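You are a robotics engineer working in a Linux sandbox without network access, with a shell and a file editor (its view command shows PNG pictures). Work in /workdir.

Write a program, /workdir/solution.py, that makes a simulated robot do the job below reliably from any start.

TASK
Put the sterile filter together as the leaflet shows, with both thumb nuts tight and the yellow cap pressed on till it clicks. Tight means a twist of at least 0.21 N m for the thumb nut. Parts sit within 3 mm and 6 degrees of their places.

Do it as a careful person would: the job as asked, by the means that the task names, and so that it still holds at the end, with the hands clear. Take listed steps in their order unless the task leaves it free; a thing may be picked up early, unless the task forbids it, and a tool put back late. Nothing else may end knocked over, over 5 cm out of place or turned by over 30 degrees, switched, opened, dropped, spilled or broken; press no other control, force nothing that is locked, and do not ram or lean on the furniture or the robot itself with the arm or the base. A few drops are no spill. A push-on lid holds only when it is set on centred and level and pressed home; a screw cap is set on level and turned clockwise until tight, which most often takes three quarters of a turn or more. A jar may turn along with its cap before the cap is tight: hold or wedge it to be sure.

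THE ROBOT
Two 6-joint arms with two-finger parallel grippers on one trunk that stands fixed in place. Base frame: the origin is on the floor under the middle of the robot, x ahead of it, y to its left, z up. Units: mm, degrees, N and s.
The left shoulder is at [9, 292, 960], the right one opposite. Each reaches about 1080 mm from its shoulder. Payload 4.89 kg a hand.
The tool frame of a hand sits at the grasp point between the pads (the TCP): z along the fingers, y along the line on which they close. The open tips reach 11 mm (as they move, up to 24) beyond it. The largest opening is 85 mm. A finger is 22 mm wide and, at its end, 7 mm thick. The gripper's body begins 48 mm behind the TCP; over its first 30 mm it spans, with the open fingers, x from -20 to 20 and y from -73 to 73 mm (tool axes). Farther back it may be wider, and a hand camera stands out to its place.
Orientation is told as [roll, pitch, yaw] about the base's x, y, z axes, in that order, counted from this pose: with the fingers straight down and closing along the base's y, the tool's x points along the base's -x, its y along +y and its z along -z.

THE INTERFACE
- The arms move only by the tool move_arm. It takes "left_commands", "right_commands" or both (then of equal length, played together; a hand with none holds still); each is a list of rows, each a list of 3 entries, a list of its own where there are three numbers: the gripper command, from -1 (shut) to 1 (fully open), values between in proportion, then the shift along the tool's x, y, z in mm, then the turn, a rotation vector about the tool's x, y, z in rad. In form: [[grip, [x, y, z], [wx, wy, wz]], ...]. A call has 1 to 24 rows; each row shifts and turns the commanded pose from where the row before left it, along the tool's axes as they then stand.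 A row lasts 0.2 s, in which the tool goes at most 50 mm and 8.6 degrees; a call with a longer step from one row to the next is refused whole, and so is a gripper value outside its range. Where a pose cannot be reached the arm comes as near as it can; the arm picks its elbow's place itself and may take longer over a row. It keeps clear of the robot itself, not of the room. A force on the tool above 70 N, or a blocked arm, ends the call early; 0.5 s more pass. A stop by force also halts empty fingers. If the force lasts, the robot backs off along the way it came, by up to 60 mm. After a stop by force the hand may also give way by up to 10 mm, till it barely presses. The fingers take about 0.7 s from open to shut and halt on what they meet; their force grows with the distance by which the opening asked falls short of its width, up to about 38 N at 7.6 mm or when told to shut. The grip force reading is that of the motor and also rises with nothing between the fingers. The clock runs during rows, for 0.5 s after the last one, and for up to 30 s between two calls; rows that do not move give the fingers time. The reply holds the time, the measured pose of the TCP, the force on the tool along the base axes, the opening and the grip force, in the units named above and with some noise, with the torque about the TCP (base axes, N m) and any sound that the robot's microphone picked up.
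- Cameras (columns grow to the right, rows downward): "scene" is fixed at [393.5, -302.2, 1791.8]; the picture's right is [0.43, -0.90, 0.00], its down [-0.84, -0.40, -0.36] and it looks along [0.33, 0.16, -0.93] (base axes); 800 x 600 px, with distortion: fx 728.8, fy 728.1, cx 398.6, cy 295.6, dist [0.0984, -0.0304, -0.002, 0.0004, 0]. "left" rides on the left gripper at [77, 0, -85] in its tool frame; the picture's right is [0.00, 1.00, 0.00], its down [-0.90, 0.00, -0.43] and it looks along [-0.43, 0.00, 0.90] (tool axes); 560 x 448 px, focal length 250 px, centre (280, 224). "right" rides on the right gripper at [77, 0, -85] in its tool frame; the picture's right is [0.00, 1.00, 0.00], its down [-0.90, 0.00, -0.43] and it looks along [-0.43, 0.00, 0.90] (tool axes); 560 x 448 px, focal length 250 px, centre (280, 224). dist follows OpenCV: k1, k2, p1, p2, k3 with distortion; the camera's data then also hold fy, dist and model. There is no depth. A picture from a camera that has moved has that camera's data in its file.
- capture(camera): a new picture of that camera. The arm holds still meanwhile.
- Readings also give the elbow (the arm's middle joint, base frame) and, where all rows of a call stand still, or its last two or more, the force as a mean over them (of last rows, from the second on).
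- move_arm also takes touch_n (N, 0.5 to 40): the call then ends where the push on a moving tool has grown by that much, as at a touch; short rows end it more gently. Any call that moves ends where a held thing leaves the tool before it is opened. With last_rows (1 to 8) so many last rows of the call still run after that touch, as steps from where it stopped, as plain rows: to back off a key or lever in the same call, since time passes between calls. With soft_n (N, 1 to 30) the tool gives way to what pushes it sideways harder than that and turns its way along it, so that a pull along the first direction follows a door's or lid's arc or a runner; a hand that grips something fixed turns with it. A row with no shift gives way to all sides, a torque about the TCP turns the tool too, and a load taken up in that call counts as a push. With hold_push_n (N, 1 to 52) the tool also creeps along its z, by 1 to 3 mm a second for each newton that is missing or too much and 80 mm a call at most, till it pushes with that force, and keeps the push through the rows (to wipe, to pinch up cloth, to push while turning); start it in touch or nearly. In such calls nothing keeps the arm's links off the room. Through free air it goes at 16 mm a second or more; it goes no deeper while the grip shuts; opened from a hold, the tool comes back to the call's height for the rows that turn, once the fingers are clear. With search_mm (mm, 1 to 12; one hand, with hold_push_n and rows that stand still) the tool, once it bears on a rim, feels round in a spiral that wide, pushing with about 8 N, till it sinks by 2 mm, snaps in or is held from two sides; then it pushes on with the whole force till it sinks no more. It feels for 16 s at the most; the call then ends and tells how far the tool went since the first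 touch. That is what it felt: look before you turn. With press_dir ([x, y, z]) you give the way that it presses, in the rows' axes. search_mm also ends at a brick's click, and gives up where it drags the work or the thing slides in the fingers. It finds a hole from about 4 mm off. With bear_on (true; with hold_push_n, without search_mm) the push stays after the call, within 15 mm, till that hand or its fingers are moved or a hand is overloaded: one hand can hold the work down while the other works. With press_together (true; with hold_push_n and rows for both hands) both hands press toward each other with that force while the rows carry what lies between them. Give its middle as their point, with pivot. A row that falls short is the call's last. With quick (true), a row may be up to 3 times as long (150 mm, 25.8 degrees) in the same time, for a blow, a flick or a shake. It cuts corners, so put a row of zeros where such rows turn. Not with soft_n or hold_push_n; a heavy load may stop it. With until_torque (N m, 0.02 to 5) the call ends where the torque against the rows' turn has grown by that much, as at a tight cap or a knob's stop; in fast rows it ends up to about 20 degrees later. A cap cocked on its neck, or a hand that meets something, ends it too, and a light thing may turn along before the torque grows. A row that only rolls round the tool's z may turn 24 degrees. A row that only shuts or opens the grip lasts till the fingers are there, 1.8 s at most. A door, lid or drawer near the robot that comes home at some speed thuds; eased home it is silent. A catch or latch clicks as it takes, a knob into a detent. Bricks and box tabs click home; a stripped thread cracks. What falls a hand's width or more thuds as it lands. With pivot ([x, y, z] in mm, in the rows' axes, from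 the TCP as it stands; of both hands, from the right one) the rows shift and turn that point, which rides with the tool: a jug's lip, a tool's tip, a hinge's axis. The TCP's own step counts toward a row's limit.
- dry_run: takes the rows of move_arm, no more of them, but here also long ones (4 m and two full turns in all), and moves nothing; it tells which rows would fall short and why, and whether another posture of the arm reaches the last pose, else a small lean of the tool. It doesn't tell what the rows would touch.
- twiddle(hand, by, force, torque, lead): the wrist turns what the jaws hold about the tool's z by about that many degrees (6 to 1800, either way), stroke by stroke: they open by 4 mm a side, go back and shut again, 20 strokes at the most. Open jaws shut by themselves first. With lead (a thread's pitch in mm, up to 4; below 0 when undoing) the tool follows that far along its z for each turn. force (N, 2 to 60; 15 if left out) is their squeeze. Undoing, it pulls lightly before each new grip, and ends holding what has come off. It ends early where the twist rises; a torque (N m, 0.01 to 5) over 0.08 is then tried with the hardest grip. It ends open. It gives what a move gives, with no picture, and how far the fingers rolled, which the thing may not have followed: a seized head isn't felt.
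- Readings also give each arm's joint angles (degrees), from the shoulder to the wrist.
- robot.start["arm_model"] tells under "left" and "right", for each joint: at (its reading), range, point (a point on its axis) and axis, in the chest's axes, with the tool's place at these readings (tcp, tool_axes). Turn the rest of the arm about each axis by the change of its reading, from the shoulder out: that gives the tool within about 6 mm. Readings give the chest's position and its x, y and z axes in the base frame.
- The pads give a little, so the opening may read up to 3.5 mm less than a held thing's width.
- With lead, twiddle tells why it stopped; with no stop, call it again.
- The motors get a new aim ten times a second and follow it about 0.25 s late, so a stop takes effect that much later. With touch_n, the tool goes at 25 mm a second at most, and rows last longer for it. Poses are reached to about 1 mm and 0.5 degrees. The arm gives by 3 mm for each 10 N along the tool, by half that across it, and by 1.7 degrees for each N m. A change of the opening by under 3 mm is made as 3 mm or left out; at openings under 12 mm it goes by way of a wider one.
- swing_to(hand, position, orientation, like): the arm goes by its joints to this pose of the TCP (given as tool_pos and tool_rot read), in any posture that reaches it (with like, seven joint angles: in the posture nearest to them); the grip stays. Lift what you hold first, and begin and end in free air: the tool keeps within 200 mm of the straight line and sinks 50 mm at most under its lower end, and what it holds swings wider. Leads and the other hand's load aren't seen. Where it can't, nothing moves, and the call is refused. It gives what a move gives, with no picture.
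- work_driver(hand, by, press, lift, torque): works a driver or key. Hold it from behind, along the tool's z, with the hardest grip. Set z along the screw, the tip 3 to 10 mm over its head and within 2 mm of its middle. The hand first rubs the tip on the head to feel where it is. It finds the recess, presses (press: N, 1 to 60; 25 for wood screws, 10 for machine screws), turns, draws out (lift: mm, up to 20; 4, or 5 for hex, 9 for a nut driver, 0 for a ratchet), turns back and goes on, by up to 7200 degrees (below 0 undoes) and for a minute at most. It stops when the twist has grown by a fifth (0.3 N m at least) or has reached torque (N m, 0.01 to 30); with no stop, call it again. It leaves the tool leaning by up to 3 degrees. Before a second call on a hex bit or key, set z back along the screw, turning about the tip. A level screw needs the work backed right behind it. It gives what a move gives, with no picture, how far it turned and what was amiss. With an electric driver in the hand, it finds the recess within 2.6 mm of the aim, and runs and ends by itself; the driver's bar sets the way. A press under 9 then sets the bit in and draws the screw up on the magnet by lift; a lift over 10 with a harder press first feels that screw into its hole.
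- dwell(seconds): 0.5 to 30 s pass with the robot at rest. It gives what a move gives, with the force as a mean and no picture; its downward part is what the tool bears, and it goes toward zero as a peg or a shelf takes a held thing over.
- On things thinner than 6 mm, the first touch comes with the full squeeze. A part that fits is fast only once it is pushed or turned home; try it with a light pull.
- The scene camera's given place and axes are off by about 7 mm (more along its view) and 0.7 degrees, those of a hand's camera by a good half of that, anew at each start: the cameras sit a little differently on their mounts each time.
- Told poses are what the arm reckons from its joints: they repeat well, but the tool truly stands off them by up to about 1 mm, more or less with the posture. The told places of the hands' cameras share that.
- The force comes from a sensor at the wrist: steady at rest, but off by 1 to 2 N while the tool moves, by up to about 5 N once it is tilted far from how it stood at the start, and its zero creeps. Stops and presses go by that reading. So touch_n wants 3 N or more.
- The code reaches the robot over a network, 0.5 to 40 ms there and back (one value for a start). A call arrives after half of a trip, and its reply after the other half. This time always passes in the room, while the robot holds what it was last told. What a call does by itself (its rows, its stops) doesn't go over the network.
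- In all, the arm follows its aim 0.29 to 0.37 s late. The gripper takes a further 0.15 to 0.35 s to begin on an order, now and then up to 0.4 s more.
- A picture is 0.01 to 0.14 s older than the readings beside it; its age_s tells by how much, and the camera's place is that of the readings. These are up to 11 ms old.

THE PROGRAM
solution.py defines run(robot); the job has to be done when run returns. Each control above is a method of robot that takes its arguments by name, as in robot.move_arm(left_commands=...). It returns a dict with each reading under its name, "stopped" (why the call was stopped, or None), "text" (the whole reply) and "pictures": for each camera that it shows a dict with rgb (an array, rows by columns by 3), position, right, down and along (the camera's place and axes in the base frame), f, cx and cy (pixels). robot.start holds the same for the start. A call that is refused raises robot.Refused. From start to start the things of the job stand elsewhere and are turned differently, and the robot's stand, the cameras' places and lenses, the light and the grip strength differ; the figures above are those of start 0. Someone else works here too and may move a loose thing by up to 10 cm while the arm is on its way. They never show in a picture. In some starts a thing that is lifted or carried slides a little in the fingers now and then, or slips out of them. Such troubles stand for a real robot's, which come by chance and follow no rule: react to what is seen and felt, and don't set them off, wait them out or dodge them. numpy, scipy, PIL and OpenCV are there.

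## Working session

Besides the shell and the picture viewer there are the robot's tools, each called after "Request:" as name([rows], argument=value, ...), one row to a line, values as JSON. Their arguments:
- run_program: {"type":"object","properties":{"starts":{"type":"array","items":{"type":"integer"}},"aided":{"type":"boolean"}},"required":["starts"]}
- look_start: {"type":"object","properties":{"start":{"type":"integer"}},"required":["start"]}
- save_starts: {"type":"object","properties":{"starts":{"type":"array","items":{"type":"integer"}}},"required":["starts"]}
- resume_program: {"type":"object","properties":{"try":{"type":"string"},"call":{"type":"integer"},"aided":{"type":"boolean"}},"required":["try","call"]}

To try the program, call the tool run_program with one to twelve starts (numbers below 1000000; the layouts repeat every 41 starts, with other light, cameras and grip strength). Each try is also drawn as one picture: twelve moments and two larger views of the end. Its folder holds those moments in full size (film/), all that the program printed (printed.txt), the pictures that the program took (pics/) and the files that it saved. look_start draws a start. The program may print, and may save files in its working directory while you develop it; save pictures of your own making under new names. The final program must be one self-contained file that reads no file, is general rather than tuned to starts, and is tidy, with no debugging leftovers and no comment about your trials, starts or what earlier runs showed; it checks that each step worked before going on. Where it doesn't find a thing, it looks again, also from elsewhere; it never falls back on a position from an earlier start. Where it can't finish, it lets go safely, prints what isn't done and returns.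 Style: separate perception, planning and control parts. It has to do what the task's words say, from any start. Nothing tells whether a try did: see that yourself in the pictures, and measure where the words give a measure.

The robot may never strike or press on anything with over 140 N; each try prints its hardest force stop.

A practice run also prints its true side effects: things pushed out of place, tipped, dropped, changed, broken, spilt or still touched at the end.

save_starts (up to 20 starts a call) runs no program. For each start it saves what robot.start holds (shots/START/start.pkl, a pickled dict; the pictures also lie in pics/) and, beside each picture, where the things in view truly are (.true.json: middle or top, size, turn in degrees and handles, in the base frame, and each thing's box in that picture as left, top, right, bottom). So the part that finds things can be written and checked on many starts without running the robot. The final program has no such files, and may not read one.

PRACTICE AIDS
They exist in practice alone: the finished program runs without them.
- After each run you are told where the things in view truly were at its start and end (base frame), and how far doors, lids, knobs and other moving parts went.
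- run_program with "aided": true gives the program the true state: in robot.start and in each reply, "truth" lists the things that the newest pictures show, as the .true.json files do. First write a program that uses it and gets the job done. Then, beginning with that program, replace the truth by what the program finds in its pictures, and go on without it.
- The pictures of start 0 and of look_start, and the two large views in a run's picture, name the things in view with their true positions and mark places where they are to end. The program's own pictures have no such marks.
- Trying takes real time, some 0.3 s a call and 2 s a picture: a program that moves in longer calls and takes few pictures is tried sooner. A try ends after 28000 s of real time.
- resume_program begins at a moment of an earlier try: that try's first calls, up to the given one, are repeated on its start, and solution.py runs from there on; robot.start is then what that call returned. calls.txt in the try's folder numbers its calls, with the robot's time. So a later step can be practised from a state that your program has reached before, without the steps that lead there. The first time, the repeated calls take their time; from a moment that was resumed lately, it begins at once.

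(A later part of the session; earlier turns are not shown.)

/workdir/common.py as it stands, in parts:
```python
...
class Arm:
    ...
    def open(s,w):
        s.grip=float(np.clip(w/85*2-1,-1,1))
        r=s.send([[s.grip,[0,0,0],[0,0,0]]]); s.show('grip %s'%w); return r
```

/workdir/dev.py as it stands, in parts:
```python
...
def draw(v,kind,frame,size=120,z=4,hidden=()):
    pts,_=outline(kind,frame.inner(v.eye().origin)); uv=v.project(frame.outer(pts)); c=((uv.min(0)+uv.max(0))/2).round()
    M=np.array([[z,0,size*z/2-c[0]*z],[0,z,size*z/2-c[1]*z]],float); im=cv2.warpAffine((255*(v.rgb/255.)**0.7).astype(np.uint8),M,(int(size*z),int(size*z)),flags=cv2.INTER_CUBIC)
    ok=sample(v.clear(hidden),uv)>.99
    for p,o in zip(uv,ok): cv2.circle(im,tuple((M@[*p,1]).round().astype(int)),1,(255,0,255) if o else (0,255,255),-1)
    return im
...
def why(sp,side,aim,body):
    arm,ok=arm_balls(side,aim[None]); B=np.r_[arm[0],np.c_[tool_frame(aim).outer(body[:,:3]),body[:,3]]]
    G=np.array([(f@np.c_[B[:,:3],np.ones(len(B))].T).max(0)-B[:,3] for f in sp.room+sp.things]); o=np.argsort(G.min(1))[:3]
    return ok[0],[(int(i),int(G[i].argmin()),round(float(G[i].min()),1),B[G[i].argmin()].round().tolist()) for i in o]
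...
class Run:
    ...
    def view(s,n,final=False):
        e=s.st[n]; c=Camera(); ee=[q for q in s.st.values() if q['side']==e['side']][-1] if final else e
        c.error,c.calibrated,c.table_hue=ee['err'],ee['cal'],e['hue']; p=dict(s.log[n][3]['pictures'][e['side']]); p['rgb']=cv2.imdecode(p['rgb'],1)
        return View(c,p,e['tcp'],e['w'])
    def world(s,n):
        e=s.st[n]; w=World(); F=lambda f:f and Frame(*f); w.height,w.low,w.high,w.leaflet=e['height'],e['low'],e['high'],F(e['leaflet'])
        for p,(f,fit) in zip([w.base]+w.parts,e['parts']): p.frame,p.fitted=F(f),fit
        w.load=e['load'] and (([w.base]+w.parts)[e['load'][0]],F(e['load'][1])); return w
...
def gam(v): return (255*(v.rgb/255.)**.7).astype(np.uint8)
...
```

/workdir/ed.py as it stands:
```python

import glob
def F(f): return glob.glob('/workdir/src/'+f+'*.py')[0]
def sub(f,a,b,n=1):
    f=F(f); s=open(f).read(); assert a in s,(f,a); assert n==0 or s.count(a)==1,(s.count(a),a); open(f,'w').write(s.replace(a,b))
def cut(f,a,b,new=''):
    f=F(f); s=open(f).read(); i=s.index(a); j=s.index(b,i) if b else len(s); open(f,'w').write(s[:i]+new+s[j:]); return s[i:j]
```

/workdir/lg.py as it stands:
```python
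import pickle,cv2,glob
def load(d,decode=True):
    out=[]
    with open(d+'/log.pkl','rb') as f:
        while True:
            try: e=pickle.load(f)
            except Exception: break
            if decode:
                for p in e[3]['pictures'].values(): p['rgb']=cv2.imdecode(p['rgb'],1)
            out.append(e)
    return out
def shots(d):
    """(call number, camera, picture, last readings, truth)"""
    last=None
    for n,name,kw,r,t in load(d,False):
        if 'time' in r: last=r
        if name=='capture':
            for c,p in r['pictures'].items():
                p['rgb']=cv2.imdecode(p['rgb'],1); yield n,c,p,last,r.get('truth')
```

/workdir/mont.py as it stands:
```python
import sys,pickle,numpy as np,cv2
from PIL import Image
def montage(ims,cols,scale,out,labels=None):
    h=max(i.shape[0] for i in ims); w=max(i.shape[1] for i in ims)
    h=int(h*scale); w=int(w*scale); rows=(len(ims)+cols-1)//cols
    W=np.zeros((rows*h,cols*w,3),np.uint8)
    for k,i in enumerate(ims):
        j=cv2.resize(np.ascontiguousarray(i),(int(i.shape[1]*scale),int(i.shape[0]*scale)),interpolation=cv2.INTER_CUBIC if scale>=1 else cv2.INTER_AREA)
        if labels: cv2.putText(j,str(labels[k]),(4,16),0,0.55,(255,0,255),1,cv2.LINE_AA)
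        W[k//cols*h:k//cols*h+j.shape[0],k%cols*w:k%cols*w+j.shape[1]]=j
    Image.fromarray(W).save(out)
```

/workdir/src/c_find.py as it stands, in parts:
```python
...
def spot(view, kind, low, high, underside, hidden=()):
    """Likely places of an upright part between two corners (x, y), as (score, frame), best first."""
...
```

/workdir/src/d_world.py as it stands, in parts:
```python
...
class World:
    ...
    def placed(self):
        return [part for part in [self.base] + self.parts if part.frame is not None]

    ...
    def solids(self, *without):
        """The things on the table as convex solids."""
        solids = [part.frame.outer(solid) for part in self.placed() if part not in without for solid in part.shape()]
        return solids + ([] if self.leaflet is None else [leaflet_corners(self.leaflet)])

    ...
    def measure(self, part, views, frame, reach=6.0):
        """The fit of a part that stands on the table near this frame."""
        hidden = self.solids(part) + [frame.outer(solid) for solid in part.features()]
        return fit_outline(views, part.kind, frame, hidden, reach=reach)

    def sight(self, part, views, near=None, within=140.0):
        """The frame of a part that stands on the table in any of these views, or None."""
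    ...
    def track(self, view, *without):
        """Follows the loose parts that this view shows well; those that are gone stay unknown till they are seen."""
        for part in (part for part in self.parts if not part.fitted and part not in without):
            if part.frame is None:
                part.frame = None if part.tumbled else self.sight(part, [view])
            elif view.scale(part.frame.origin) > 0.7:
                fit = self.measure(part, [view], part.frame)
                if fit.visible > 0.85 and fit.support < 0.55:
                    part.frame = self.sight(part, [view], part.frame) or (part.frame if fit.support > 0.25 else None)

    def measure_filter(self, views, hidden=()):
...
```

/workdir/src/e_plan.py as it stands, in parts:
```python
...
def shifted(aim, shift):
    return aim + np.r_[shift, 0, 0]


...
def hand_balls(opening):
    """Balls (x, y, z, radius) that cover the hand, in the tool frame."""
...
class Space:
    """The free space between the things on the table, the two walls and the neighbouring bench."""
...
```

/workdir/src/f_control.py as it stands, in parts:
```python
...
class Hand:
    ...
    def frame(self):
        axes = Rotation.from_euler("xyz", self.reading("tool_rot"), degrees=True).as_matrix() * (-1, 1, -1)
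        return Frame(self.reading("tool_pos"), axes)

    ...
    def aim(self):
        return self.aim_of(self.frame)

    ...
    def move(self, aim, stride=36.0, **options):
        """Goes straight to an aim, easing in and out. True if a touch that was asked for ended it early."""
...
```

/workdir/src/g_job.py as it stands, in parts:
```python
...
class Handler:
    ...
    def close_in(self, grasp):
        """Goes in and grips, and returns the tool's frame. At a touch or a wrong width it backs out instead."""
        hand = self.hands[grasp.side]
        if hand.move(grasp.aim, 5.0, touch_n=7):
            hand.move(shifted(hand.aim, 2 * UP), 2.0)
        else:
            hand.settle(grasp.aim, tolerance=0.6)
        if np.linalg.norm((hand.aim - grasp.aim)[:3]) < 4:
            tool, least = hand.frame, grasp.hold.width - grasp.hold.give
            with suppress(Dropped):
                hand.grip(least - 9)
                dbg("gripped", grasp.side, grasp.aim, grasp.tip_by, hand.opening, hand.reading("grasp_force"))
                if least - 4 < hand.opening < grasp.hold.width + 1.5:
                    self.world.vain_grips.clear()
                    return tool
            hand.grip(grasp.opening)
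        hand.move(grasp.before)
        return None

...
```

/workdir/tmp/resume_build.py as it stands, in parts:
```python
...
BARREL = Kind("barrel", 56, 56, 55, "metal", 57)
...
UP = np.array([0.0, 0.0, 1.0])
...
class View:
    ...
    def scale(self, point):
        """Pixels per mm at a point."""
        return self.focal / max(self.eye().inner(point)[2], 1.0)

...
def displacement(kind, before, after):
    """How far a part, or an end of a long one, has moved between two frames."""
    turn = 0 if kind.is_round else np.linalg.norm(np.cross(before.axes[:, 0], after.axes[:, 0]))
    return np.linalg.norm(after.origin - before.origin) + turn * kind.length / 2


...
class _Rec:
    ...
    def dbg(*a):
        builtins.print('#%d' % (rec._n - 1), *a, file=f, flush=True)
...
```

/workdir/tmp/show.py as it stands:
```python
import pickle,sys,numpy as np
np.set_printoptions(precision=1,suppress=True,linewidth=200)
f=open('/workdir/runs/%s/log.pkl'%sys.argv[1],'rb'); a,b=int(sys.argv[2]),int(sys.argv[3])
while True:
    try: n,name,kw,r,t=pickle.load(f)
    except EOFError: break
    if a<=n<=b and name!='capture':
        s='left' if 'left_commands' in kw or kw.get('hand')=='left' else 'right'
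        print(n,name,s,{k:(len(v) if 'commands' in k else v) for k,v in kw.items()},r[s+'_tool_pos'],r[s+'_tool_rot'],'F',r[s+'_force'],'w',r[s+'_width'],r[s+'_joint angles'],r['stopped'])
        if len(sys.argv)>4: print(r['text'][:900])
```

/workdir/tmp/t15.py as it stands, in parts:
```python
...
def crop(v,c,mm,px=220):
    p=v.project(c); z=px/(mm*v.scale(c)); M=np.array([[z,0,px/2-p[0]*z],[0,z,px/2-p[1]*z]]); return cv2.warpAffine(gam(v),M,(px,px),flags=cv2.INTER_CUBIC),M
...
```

```bash
cd /workdir; ./final.sh; python3 - <<'EOF'
import glob,re,numpy as np
from PIL import Image
ims=[]
for d in sorted(glob.glob('runs/053_*')):
    last={}
    t=open(d+'/dbg.txt').read()
    for m in re.finditer(r'noted (.*?) \[(.*?)\] (\S+) (\S+) True',t):
        v=np.array(m.group(2).split(),float); last.setdefault(m.group(1),[]).append(v)
    print(d[-3:],' '.join('%s %.1f/%.1f'%(k.split()[-1],np.hypot(*v[-1][:2]),v[-1][2]) for k,v in last.items()),'| torque stops',len(re.findall('twiddle.*torque asked',t)),'snap',len(re.findall('press.*snap',t)),'rake',t.count('raked'))
    im=Image.open(d+'/film.png'); ims.append(im.crop((640,600,1280,1000)))
W=Image.new('RGB',(640*3,400*4))
for i,im in enumerate(ims): W.paste(im,(640*(i%3),400*(i//3)))
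W.save('tmp/end053.png')
EOF
sed -n '/^#4[0-9] /,/^#9[5-9] /p' runs/053_start317/dbg.txt | cut -c1-190 | head -50; python3 tmp/show.py 053_start317 84 96 | cut -c1-250
```

```text
2040 solution.py
once: ['isinstance', '__matmul__', 'staticmethod', 'dict']
312 disc 1.1/2.3 ring 1.2/-1.0 barrel 0.2/-0.1 seal 0.5/-0.7 plate 0.2/-1.2 nut 0.1/-0.4 cap 0.6/0.4 | torque stops 3 snap 1 rake 0
313 disc 0.7/1.2 ring 0.9/-1.0 barrel 0.8/0.1 seal 0.6/-0.8 plate 0.3/-1.2 nut 0.5/-0.9 cap 0.4/0.4 | torque stops 3 snap 1 rake 0
314 disc 1.0/1.9 ring 0.6/-0.8 barrel 0.5/0.4 seal 1.1/-0.8 plate 1.1/-1.0 nut 0.2/-0.7 cap 0.8/0.3 | torque stops 3 snap 1 rake 0
315 disc 1.2/2.7 ring 0.7/0.4 barrel 0.9/-0.3 seal 1.1/-0.4 plate 0.4/-1.2 nut 0.3/-0.6 cap 0.3/-0.1 | torque stops 3 snap 1 rake 0
316 disc 1.7/1.0 ring 0.3/-0.3 barrel 1.0/0.4 seal 0.5/-0.4 plate 0.5/-0.6 nut 0.0/-0.8 cap 0.9/2.1 | torque stops 3 snap 1 rake 0
317 disc 1.0/1.3 ring 1.3/-1.2 barrel 0.9/-0.9 seal 1.0/-0.3 plate 0.9/-0.5 nut 0.2/-0.8 cap 0.4/1.8 | torque stops 3 snap 1 rake 0
318 disc 2.3/1.0 ring 0.4/-0.8 barrel 0.9/0.2 seal 0.5/-0.8 plate 0.6/-1.1 nut 0.6/-0.7 cap 0.5/0.6 | torque stops 3 snap 1 rake 0
319 disc 0.8/1.2 ring 0.7/-0.9 barrel 0.1/-0.7 seal 0.2/-1.5 plate 0.6/-1.3 nut 0.5/-1.1 cap 0.6/1.5 | torque stops 3 snap 1 rake 0
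320 disc 1.3/1.5 ring 0.3/-0.9 barrel 1.0/-0.8 seal 0.5/-1.2 plate 1.0/-0.9 nut 0.4/-1.1 cap 0.9/0.2 | torque stops 3 snap 1 rake 0
329 disc 1.5/1.4 ring 0.1/-1.5 barrel 0.3/-0.4 seal 0.3/-1.0 plate 0.5/-1.3 nut 0.7/-0.5 cap 0.3/0.3 | torque stops 3 snap 1 rake 0
331 disc 1.1/-1.8 ring 0.4/-1.5 barrel 0.8/-1.7 seal 0.2/-1.1 plate 0.7/-1.5 nut 0.1/-1.1 cap 0.6/1.3 | torque stops 3 snap 1 rake 0
335 disc 0.9/0.8 ring 0.2/-0.6 barrel 0.6/0.5 seal 0.9/-0.6 plate 1.0/-1.0 nut 0.3/-0.7 cap 0.4/2.0 | torque stops 3 snap 1 rake 0
#41 take support disc right [830.86  75.63 768.12   0.    -3.  ] 64 [831.67  75.63] [830.45  74.78]
#45 gripped right [829.64  74.78 768.12   0.    -3.  ] 0 45.2 31.7
#47 Trying again: stopped in row 7 (right hand): the held thing left the tool; the commanded pose is now the measured one
#53 filter [ 811.53 -216.34] 90.49 1.00 0.75 [0.12 0.08 0.09]
#56 filter [ 811.79 -216.34] 90.49 1.00 0.75 [0.12 0.08 0.09]
#68 blob support disc [816.    12.   768.25] 0.55
#79 pose support disc 5 [820.43  21.04 750.  ] [-0.01 -0.09 -1.  ] 0.66 0.91 True
#79 pose support disc 5 [820.44  21.06 750.01] [-0.01 -0.09 -1.  ] 0.65 0.91 True
#79 noted support disc [237.95 -10.75 -39.26] 2.1 -1.3 False False
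#83 take support disc right [820.5   21.7  768.14 -35.     0.  ] 64 [820.5  21.7] [820.05  21.03]
#90 gripped right [820.05  21.03 768.14 -35.     0.  ] 0.0 45.6 29.8
#91 pose support disc 1 [820.62  23.57 750.38] [-0.01 -0.    1.  ] 0.59 1.00 True
#91 held support disc [ 0.01 -0.01  1.62] True
#93 Trying again: the right arm fell short of its aim
#95 Trying again: stopped in row 4 (right hand): the held thing left the tool; the commanded pose is now the measured one
84 move_arm right {'right_commands': 12, 'touch_n': 7} [820.5, 20.7, 772.3] [-0.2, -0.3, -35.1] F [0.8, 1.3, 6.3] w 64.4 [21.4, 67.4, 0.0, 38.7, 106.2, 90.4, 56.5] None
85 move_arm right {'right_commands': 4} [820.5, 21.1, 771.8] [-0.6, -0.2, -35.0] F [1.7, -0.4, 11.0] w 64.8 [21.5, 67.8, 0.0, 37.9, 105.4, 90.5, 56.5] None
86 move_arm right {'right_commands': 4} [820.5, 21.4, 771.8] [-0.3, -0.2, -34.8] F [2.1, 0.3, 17.7] w 65.2 [21.5, 67.7, 0.0, 38.2, 105.8, 90.3, 56.2] None
87 move_arm right {'right_commands': 4} [820.5, 21.3, 771.8] [-0.3, 0.1, -35.0] F [4.5, 2.5, 23.4] w 65.2 [21.4, 67.8, 0.0, 38.0, 105.4, 90.1, 56.4] None
88 move_arm right {'right_commands': 4} [820.4, 21.2, 771.3] [-0.8, -0.1, -34.9] F [6.1, 3.5, 29.0] w 65.6 [21.5, 68.1, 0.0, 37.3, 104.7, 90.5, 56.4] None
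89 move_arm right {'right_commands': 4} [820.7, 21.5, 771.8] [-0.1, 0.0, -35.0] F [6.3, 4.1, 34.8] w 65.6 [21.4, 67.7, 0.0, 38.2, 105.8, 90.1, 56.4] None
90 move_arm right {'right_commands': 1} [820.6, 23.4, 773.9] [0.4, -0.4, -35.0] F [4.7, 6.9, 38.0] w 45.6 [21.5, 67.3, 0.0, 38.9, 106.7, 90.1, 56.5] None
92 move_arm right {'right_commands': 4} [818.4, 20.9, 775.6] [1.2, 0.1, -35.1] F [2.3, 3.7, 18.2] w 45.2 [21.2, 66.1, 0.0, 41.3, 108.3, 89.3, 56.3] None
93 move_arm right {'right_commands': 4} [818.6, 19.7, 775.1] [1.0, 0.7, -35.1] F [0.6, 0.3, 0.1] w 45.2 [21.0, 66.2, 0.0, 40.8, 107.5, 88.8, 56.1] None
94 move_arm right {'right_commands': 4} [817.2, 13.0, 789.9] [0.1, -0.1, -40.0] F [0.0, 0.4, -0.8] w 45.6 [20.9, 64.9, 0.0, 41.3, 106.2, 90.0, 60.9] None
95 move_arm right {'right_commands': 19, 'touch_n': 4} [817.1, 13.1, 785.1] [0.1, -0.1, -40.0] F [-0.3, -0.1, -0.2] w 36.8 [20.9, 65.2, 0.0, 41.4, 106.7, 90.0, 60.9] stopped in row 4 (right hand): the held thing left the tool; the commanded pose is n
96 move_arm right {'right_commands': 1} [817.2, 13.1, 785.1] [0.1, -0.1, -40.0] F [-0.5, -0.2, 0.1] w 57.6 [20.9, 65.2, 0.0, 41.4, 106.7, 90.0, 60.9] None
```

View /workdir/tmp/end053.png

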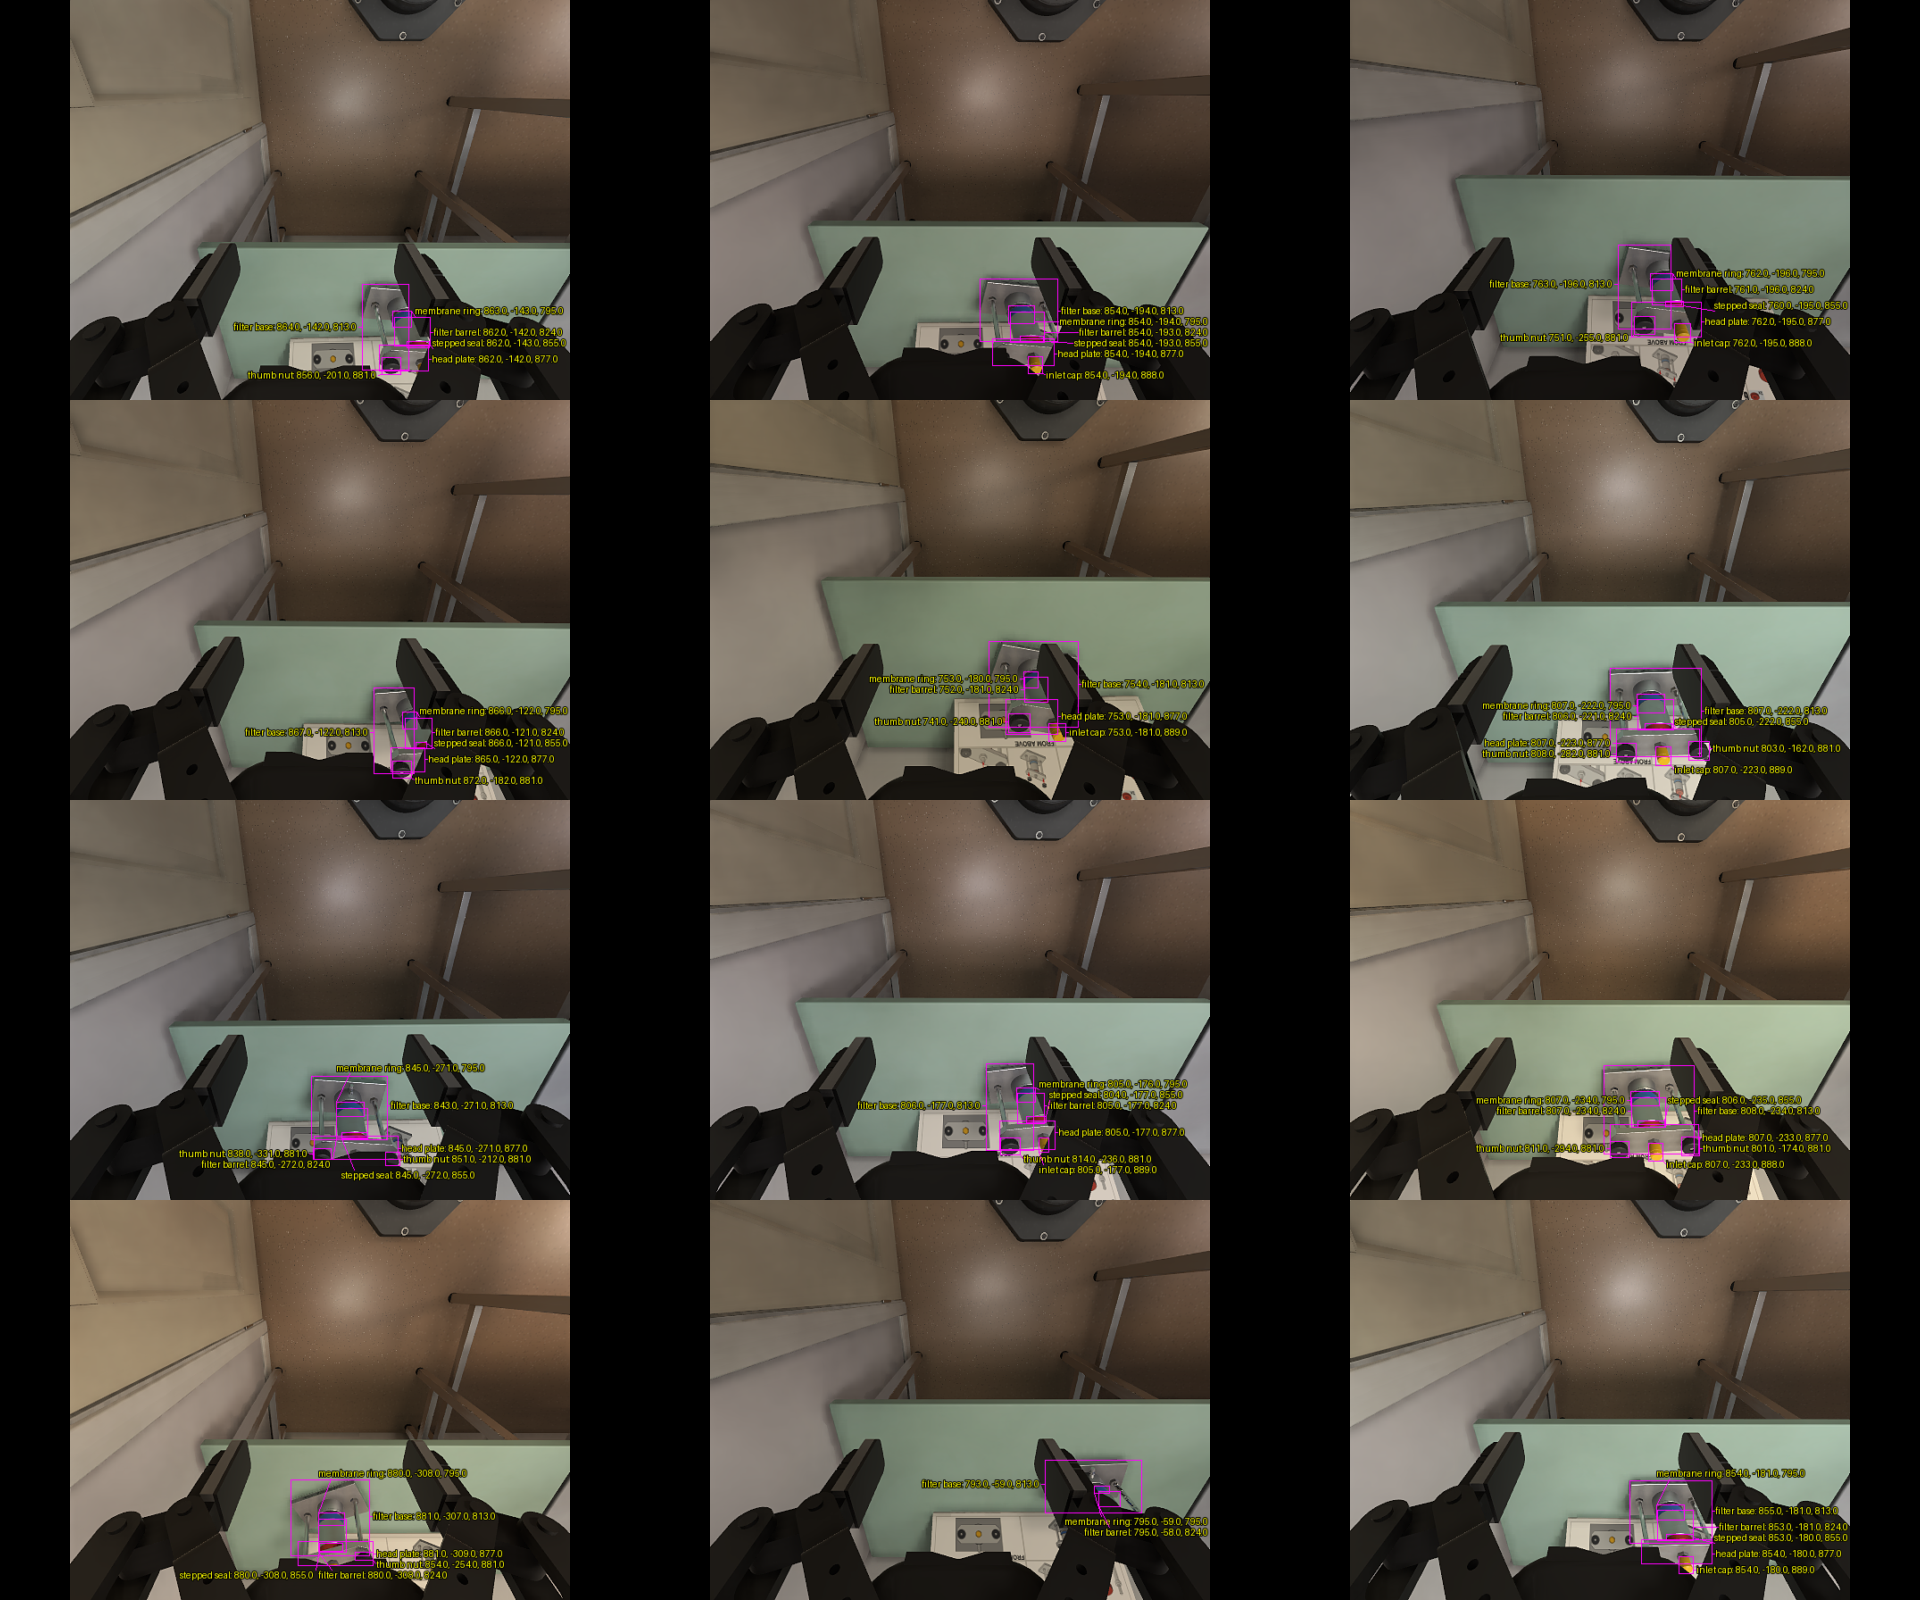

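```bash
cd /workdir; export OMP_NUM_THREADS=1; python3 - <<'EOF'
exec(open('dev.py').read())
from PIL import Image
r=Run('053_start317'); ims=[gam(r.view(n)) for n in (83,91)]+[gam(r.view([n for n in r.ns if n>112][0]))]
r=Run('053_start335'); ns=[n for n in r.ns if 115<=n<=128]; print(ns); ims+=[gam(r.view(n)) for n in ns[-3:]]
Image.fromarray(np.vstack([np.hstack(ims[:3]),np.hstack((ims[3:]*3)[:3])])).save('tmp/a.png')
EOF
awk '{n=substr($1,2)+0} n>=95 && n<=240' runs/053_start317/dbg.txt | grep -v 'filter \[' | cut -c1-170 | head -50; echo; awk '{n=substr($1,2)+0} n>=85 && n<=175' runs/053_start335/dbg.txt | grep -v 'filter \[' | cut -c1-170 | head -40
```

```text
[117, 120, 125]
#95 Trying again: stopped in row 4 (right hand): the held thing left the tool; the commanded pose is now the measured one
#116 blob support disc [812.     8.   768.25] 0.46
#127 pose support disc 5 [814.    11.87 750.39] [-0.08  0.21  0.97] 0.60 0.94 True
#127 pose support disc 5 [813.95  11.87 750.34] [ 0.08 -0.21 -0.97] 0.60 0.94 True
#127 noted support disc [229.71  -4.   -39.09] 5.2 -3.9 False True
#134 gripped right [813.09  14.11 772.96 -68.97  -6.  ] 13.027720240675663 46.0 32.6
#150 pose support disc 5 [815.57  14.59 750.01] [-0.   -0.13 -0.99] 0.66 0.93 True
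#150 pose support disc 5 [815.54  14.61 750.02] [-0.01 -0.13 -0.99] 0.66 0.93 True
#150 noted support disc [231.87  -6.24 -39.29] 3.0 -2.2 False False
#154 take support disc right [815.6   15.52 768.14 -35.     0.  ] 64 [815.6   15.52] [815.14  14.24]
#157 Trying again: the support disc could not be gripped
#176 blob support disc [812.     8.   768.25] 0.52
#187 pose support disc 5 [815.73  14.82 750.36] [0.08 0.19 0.98] 0.63 0.95 True
#187 pose support disc 5 [815.65  14.83 750.4 ] [0.08 0.19 0.98] 0.63 0.95 True
#187 noted support disc [232.46  -6.73 -38.99] 4.6 -3.3 False False
#190 take support disc right [816.18  16.14 768.14 135.     0.  ] 64 [816.18  16.14] [815.73  13.74]
#193 Trying again: the support disc could not be gripped
#212 blob support disc [812.     8.   768.25] 0.52
#223 pose support disc 5 [815.45  14.57 749.94] [-0.01 -0.13 -0.99] 0.64 0.94 True
#223 pose support disc 5 [815.72  14.74 750.09] [-0.08 -0.17 -0.98] 0.64 0.94 True
#223 noted support disc [232.54  -5.81 -39.28] 4.3 -3.3 False False
#226 take support disc right [816.31  15.91 768.14  30.     0.  ] 64 [816.31  15.91] [815.34  14.05]
#229 gripped right [815.34  14.05 768.14  30.     0.  ] 0.0 45.6 32.3
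#230 pose support disc 1 [815.39  14.   749.6 ] [-0. -0.  1.] 0.58 0.89 True
#230 held support disc [-0.   -0.02  0.83] True
#231 way [[815, 14, 786, 30, 0], [760, 37, 806, 30, 0], [676, -9, 806, 30, 0], [729, -195, 806, 111, 0], [729, -195, 786, 111, 0], [729, -195, 823, 111, 0], [812, -217, 8
#236 pose support disc 1 [ 728.82 -195.5   762.63] [ 0. -0.  1.] 0.56 1.00 True
#236 held support disc [0.01 0.   3.74] True
#237 Trying again: the support disc has slid in the fingers
#239 Trying again: stopped in row 9 (right hand): the held thing left the tool; the commanded pose is now the measured one

#85 pose membrane ring 1 [ 854.16 -181.23  812.78] [-0. -0.  1.] 0.60 1.00 True
#85 held membrane ring [-0.01  0.02  0.23] True
#85 moved? 0.5 1.00 0.40
#90 seat membrane ring [-0.03  0.33  0.4   0.04 -0.3 ] [0.2 0.  1. ]
#96 pose membrane ring 2 [ 854.02 -181.27  795.14] [ 0. -0.  1.] 0.68 1.00 True
#96 noted membrane ring [0.58 0.1  0.33] 0.1 48.3 True False
#101 take barrel left [995.29  89.57 779.12  -5.   -24.  ] 74 [1000.75   89.09] [1002.96   89.36]
#105 gripped left [997.51  89.84 779.12  -5.   -24.  ] 0 56.2 30.5
#114 take barrel right [845.51 -35.72 780.28 -25.     0.  ] 74 [845.51 -35.72] [850.54 -37.64]
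#117 take barrel right [850.54 -37.64 780.28 -30.     0.  ] 74 [850.54 -37.64] [850.47 -37.54]
#119 gripped right [850.47 -37.54 780.28 -30.     0.  ] 0.0 55.4 30.9
#120 pose barrel 1 [850.4  -37.68 768.29] [ 0. -0.  1.] 0.54 0.84 True
#120 held barrel [-0.02 -0.02 -0.88] True
#121 way [[850, -37, 798, -30, 0], [720, -125, 818, -69, 0], [763, -160, 798, -69, 0], [763, -160, 860, -69, 0], [854, -182, 860, -69, 0]]
#125 pose barrel 1 [ 763.45 -158.72  767.7 ] [-0.01 -0.01  1.  ] 0.33 0.85 False
#125 held barrel [-0.   -0.01 19.4 ] False
#128 Trying again: the barrel is not seen as it was gripped
#148 blob barrel [ 780.   -156.    786.31] 0.36
#148 blob barrel [ 796.   -180.    858.31] 0.24
#160 pose barrel 5 [ 760.95 -159.47  767.48] [0. 0. 1.] 0.75 0.87 True
#160 pose barrel 5 [ 760.99 -159.5   767.46] [0. 0. 1.] 0.75 0.87 True
#160 noted barrel [ 24.66  92.62 -56.85] 0.1 0.1 False False
#164 pose membrane ring 2 [ 854.34 -181.82  794.21] [-0.05  0.03  1.  ] 0.68 1.00 True
#164 noted membrane ring [ 0.09 -0.14 -0.61] 1.6 45.8 True False
#167 take barrel right [ 761.07 -159.43  780.28   10.      0.  ] 74 [ 761.07 -159.43] [ 761.6  -159.56]
#170 gripped right [ 761.6  -159.56  780.28   10.      0.  ] 0.0 55.4 29.3
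#171 pose barrel 1 [ 761.62 -159.78  767.68] [ 0. -0.  1.] 0.59 0.84 True
#171 held barrel [ 0.   -0.   -0.37] True
#172 way [[762, -160, 798, 10, 0], [763, -159, 798, 41, 0], [763, -159, 860, 41, 0], [854, -182, 860, 41, 0]]
#174 pose barrel 1 [ 762.53 -159.61  785.71] [-0.01 -0.01  1.  ] 0.60 0.84 True
#174 held barrel [-0.02 -0.02  0.17] True
```

View /workdir/tmp/a.png

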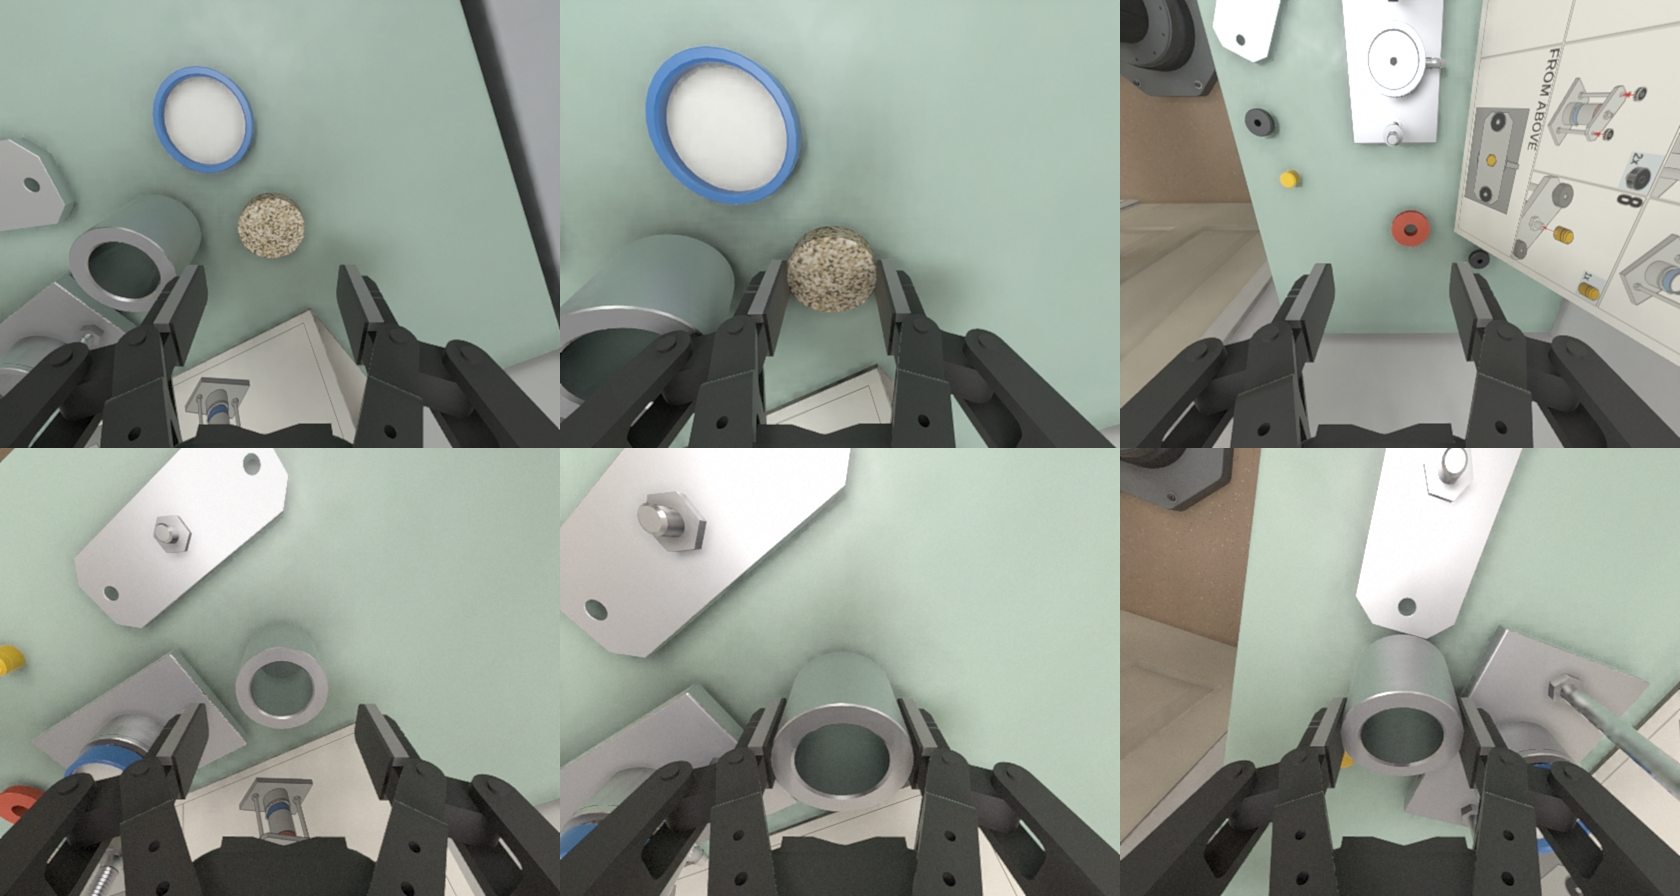

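```bash
cd /workdir; export OMP_NUM_THREADS=1; python3 - <<'EOF'
exec(open('dev.py').read())
r=Run('053_start317'); prev=0
for n in r.ns:
    if n>330: break
    f=r.st[n]['parts'][3][0]; s=f and tuple(f[0].round(1))
    if s!=prev: print(n,r.st[n]['side'],s); prev=s
for n in (41,53,56,83,91,154,190,226):
    if n not in r.st: continue
    w=r.world(n); v=r.view(n); p=w.parts[2]
    if p.frame is None: print(n,'none',w.sight(p,[v])); continue
    fit=w.measure(p,[v],p.frame); s=w.sight(p,[v],p.frame)
    print(n,v.scale(p.frame.origin),fit.frame.origin,fit.support,fit.visible,s and s.origin)
w=r.world(83); print(why(Space(w,w.parts[0]),'right',np.array([820.05,21,768.1,-35,0]),hand_balls(64)))
EOF
```

```text
3 left None
41 right (np.float64(847.6), np.float64(-56.8), np.float64(742.2))
195 right (np.float64(776.5), np.float64(-50.2), np.float64(742.2))
41 1.3294170864015467 [847.63 -57.53 742.25] 0.6842105263157895 0.3958333333333333 None
53 0.7306042568202717 [843.95 -45.17 742.25] 0.15789473684210525 0.3958333333333333 [778.37 -46.98 742.25]
56 0.7877641793262282 [840.37 -53.65 742.25] 0.08333333333333333 0.75 [778.47 -46.53 742.25]
83 1.177907531048786 [847.68 -58.75 742.25] 0.05263157894736842 0.19791666666666666 [778.99 -47.37 742.25]
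91 1.5117695108632532 [847.56 -56.81 742.25] 0.0 0.0 None
154 1.181484992954004 [848.3  -59.59 742.25] 0.0 0.22916666666666666 [777.03 -50.2  742.25]
190 1.633763248871012 [850.32 -57.92 742.25] 0.0 1.0 [776.48 -50.24 742.25]
226 1.6100541956891634 [776.8  -49.94 742.25] 0.9166666666666666 1.0 [776.8  -49.94 742.25]
(np.True_, [(12, 36, 19.7, [796.0, -22.0, 804.0, 15.0]), (11, 33, 27.2, [794.0, -8.0, 764.0, 7.0]), (19, 13, 76.5, [847.0, 46.0, 755.0, 4.0])])
```

```bash
cd /workdir; export OMP_NUM_THREADS=1 OPENBLAS_NUM_THREADS=1; nproc
cat > tmp/e.py <<'EOF'
from ed import *
sub('d_', """                if fit.visible > 0.85 and fit.support < 0.55:
                    part.frame = self.sight(part, [view], part.frame) or (part.frame if fit.support > 0.25 else None)
""", """                if fit.support < 0.55:
                    gone = fit.visible > 0.85 and fit.support < 0.25
                    part.frame = self.sight(part, [view], part.frame) or (None if gone else part.frame)
""")
sub('d_', "Follows the loose parts that this view shows well;", "Follows the loose parts that are near this view;")
sub('g_', """        if hand.move(grasp.aim, 5.0, touch_n=7):
            hand.move(shifted(hand.aim, 2 * UP), 2.0)""", """        if hand.move(grasp.aim, 5.0, touch_n=7) or hand.aim[2] > grasp.aim[2] + 2.5:
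            hand.move(shifted(hand.aim, 2 * UP), 2.0)""")
EOF
python3 -c "exec(open('tmp/e.py').read())"
cat > tmp/trk.py <<'EOF'
exec(open('dev.py').read())
import time
dbg=lambda *a:None
cv2.setNumThreads(1)
r=Run(sys.argv[1]); t=time.time(); k=0; seen=set()
takes={int(l.split()[0][1:]) for l in open(r.d+'/dbg.txt') if ' take ' in l or ' filter [' in l}
for n in r.ns:
    e=r.st[n]
    if n not in takes or e['load']: continue
    w=r.world(n); v=r.view(n); k+=1
    for i,p in enumerate(w.parts):
        if p.frame is None or p.fitted or p.frame.axes[2,2]<.99 or v.scale(p.frame.origin)<=.7: continue
        fit=w.measure(p,[v],p.frame)
        if fit.support<.55:
            s=w.sight(p,[v],p.frame)
            if s and displacement(p.kind,p.frame,s)>3: print(r.d[-3:],n,p.kind.name,p.frame.origin[:2],'->',s.origin[:2],'vis %.2f'%fit.visible)
for n,name,kw,rep,_ in r.log:
    pass
print(r.d[-3:],'views',k,'%.1f s each'%((time.time()-t)/k))
EOF
ls -d runs/053_* | xargs -P 4 -I{} python3 tmp/trk.py /workdir/{} 2>&1 | cut -c1-150
python3 - <<'EOF'
# how far short of the commanded end do touch-guarded descents end when nothing is touched?
import glob,re,numpy as np,sys
sys.path.insert(0,'.'); import lg
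out=[]
for d in sorted(glob.glob('/workdir/runs/053_*')):
    L=lg.load(d,False)
    for l in open(d+'/dbg.txt'):
        m=re.match(r'#(\d+) gripped (\w+) \[(.*?)\]',l)
        if m:
            n=int(m.group(1)); z=float(m.group(3).split()[2])
            while L[n][2].get('touch_n')!=7: n-=1
            out.append((round(L[n][3][m.group(2)+'_tool_pos'][2]-z,1),bool(L[n][3]['stopped'])))
print(len(out),sorted(out)[:3],sorted(out)[-10:])
EOF
```

```text
1
315 42 support disc [824.95  42.02] -> [885.04  -0.79] vis 1.00
315 views 24 0.3 s each
314 views 22 0.3 s each
313 views 27 0.4 s each
312 views 28 0.5 s each
316 views 29 0.4 s each
317 53 barrel [847.56 -56.81] -> [778.37 -46.98] vis 0.40
317 56 barrel [847.56 -56.81] -> [778.47 -46.53] vis 0.75
317 83 barrel [847.56 -56.81] -> [778.99 -47.37] vis 0.20
317 101 barrel [847.56 -56.81] -> [778.19 -47.51] vis 0.42
317 104 barrel [847.56 -56.81] -> [778.18 -47.12] vis 0.75
317 154 barrel [847.56 -56.81] -> [777.03 -50.2 ] vis 0.23
317 161 barrel [847.56 -56.81] -> [776.48 -50.11] vis 0.40
317 164 barrel [847.56 -56.81] -> [776.55 -49.48] vis 0.73
317 190 barrel [847.56 -56.81] -> [776.48 -50.24] vis 1.00
317 views 39 0.3 s each
318 70 barrel [742.48 -47.98] -> [866.   -85.27] vis 0.00
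318 90 barrel [742.48 -47.98] -> [ 869.   -101.39] vis 0.40
318 views 26 0.4 s each
320 views 23 0.3 s each
319 41 support disc [695.52  95.85] -> [789.3  104.26] vis 1.00
319 views 23 0.5 s each
331 views 23 0.2 s each
329 views 24 0.3 s each
335 views 28 0.2 s each
141 [(-1.3, False), (-1.3, False), (-1.1, False)] [(0.9, False), (1.0, False), (1.0, False), (1.1, False), (1.1, False), (1.1, False), (1.2, False), (1.2, False), (1.4, False), (4.2, False)]
```

```bash
cd /workdir; export OMP_NUM_THREADS=1; python3 - <<'EOF'
exec(open('dev.py').read())
from PIL import Image
r=Run('053_start318'); ims=[]
for n in (70,90):
    w=r.world(n); v=r.view(n); p=w.parts[2]
    print([(round(float(s),2),f.origin[:2]) for s,f in spot(v,BARREL,w.low,w.high,w.height,w.solids(*w.placed()))[:4]])
    s=w.sight(p,[v],p.frame); f=w.measure(p,[v],s); print(f.support,f.visible, w.leaflet.origin, w.base.frame.origin)
    ims.append(draw(v,BARREL,s,size=300,z=2))
Image.fromarray(np.hstack(ims)).save('tmp/a.png')
EOF
grep -n "def spot" -A48 src/c_find.py
```

```text
[(0.84, array([864., -84.]))]
0.7678571428571429 0.5833333333333334 [ 940.   -256.    739.88] [ 844.57 -271.54  739.88]
[(0.88, array([ 868., -102.])), (0.49, array([ 736., -234.])), (0.48, array([ 746., -164.]))]
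0.8125 1.0 [ 940.   -256.    739.88] [ 844.39 -271.05  739.88]
55:def spot(view, kind, low, high, underside, hidden=()):
56-    """Likely places of an upright part between two corners (x, y), as (score, frame), best first."""
57-    step = 2.0 if kind.is_round else 3.0
58-    grid = plan_grid(np.subtract(low, kind.length), np.add(high, kind.length), step)
59-    green = view.likeness("green")
60-    own = 1 - green if kind is BASE else view.likeness(kind.colour)
61-    height = underside + kind.height * (1 if kind.colour == "metal" else 0.55)
62-    own, green, seen = view.from_above([own, green, view.clear(hidden)], grid, height)
63-    if kind is RING:
64-        own = cv2.dilate(own, np.ones((3, 3)))
65-    span = step * np.ceil((np.hypot(kind.length, kind.width) / 2 + 16) / step)
66-    around = plan_grid((-span, -span), (span, span), step)
67-    yaws = [0] if kind.is_round else range(0, 180, 4)
68-    scores = []
69-    for yaw in yaws:
70-        outside = depth_outside(kind, around @ about_z(yaw)[:2, :2])
71-        body, border = outside < -1, (outside > 2) & (outside < 13)
72-        if kind in (RING, BARREL):
73-            body, border = body & (outside > -8), border | (outside < -13)
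74-        match = mean_under(own, seen, body, 0.7) - mean_under(own, seen, border, 0.4)
75-        scores.append(match * ramp(mean_under(green, seen, border, 0.4), -0.2, 0.4))
76-    best, turn = np.max(scores, axis=0), np.argmax(scores, axis=0)
77-    peaks = (best == ndimage.maximum_filter(best, int(kind.width / step))) & (best > 0.45)
78-    peaks &= ((grid >= low) & (grid <= high)).all(axis=2)
79-    found = [(best[i, j], Frame.upright(*grid[i, j], underside, yaws[turn[i, j]])) for i, j in np.argwhere(peaks)]
80-    return sorted(found, key=lambda item: -item[0])
81-
82-
83-# The rims that make a part's outline, as (inset from its footprint, height): the top one, and the
84-# lower one that shows on the near side or, of the barrel, the bore. The edges are rounded.
85-RIMS = {BASE: [(0, 14)], PLATE: [(-0.4, 9.4)], BARREL: [(-0.2, 54.3), (9.1, 53.8)],
86-        DISC: [(0.2, 13.7), (0.7, 0.9)], RING: [(0.2, 14), (1, 0.6)], SEAL: [(0.5, 13), (1.4, 2.8)],
87-        NUT: [(0, 14.5), (0, 6.4)], CAP: [(0.7, 16.3), (0.5, 0.5)]}
88-
89-
90-def perimeter(kind):
91-    """Points round a part's footprint and the way out of it there."""
92-    if kind.is_round:
93-        return circle(kind.width / 2, 0), circle(1, 0)
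94-    corners = np.c_[polygon(kind), np.zeros(len(polygon(kind)))]
95-    points, normals = [], []
96-    for a, b in zip(corners, np.roll(corners, -1, axis=0)):
97-        length = np.linalg.norm(b - a)
98-        for share in np.linspace(4, length - 4, int(length / 4)) / length:
99-            points.append(a + (b - a) * share)
100-            normals.append(np.cross(b - a, UP) / length)
101-    return np.array(points), np.array(normals)
102-
103-
```

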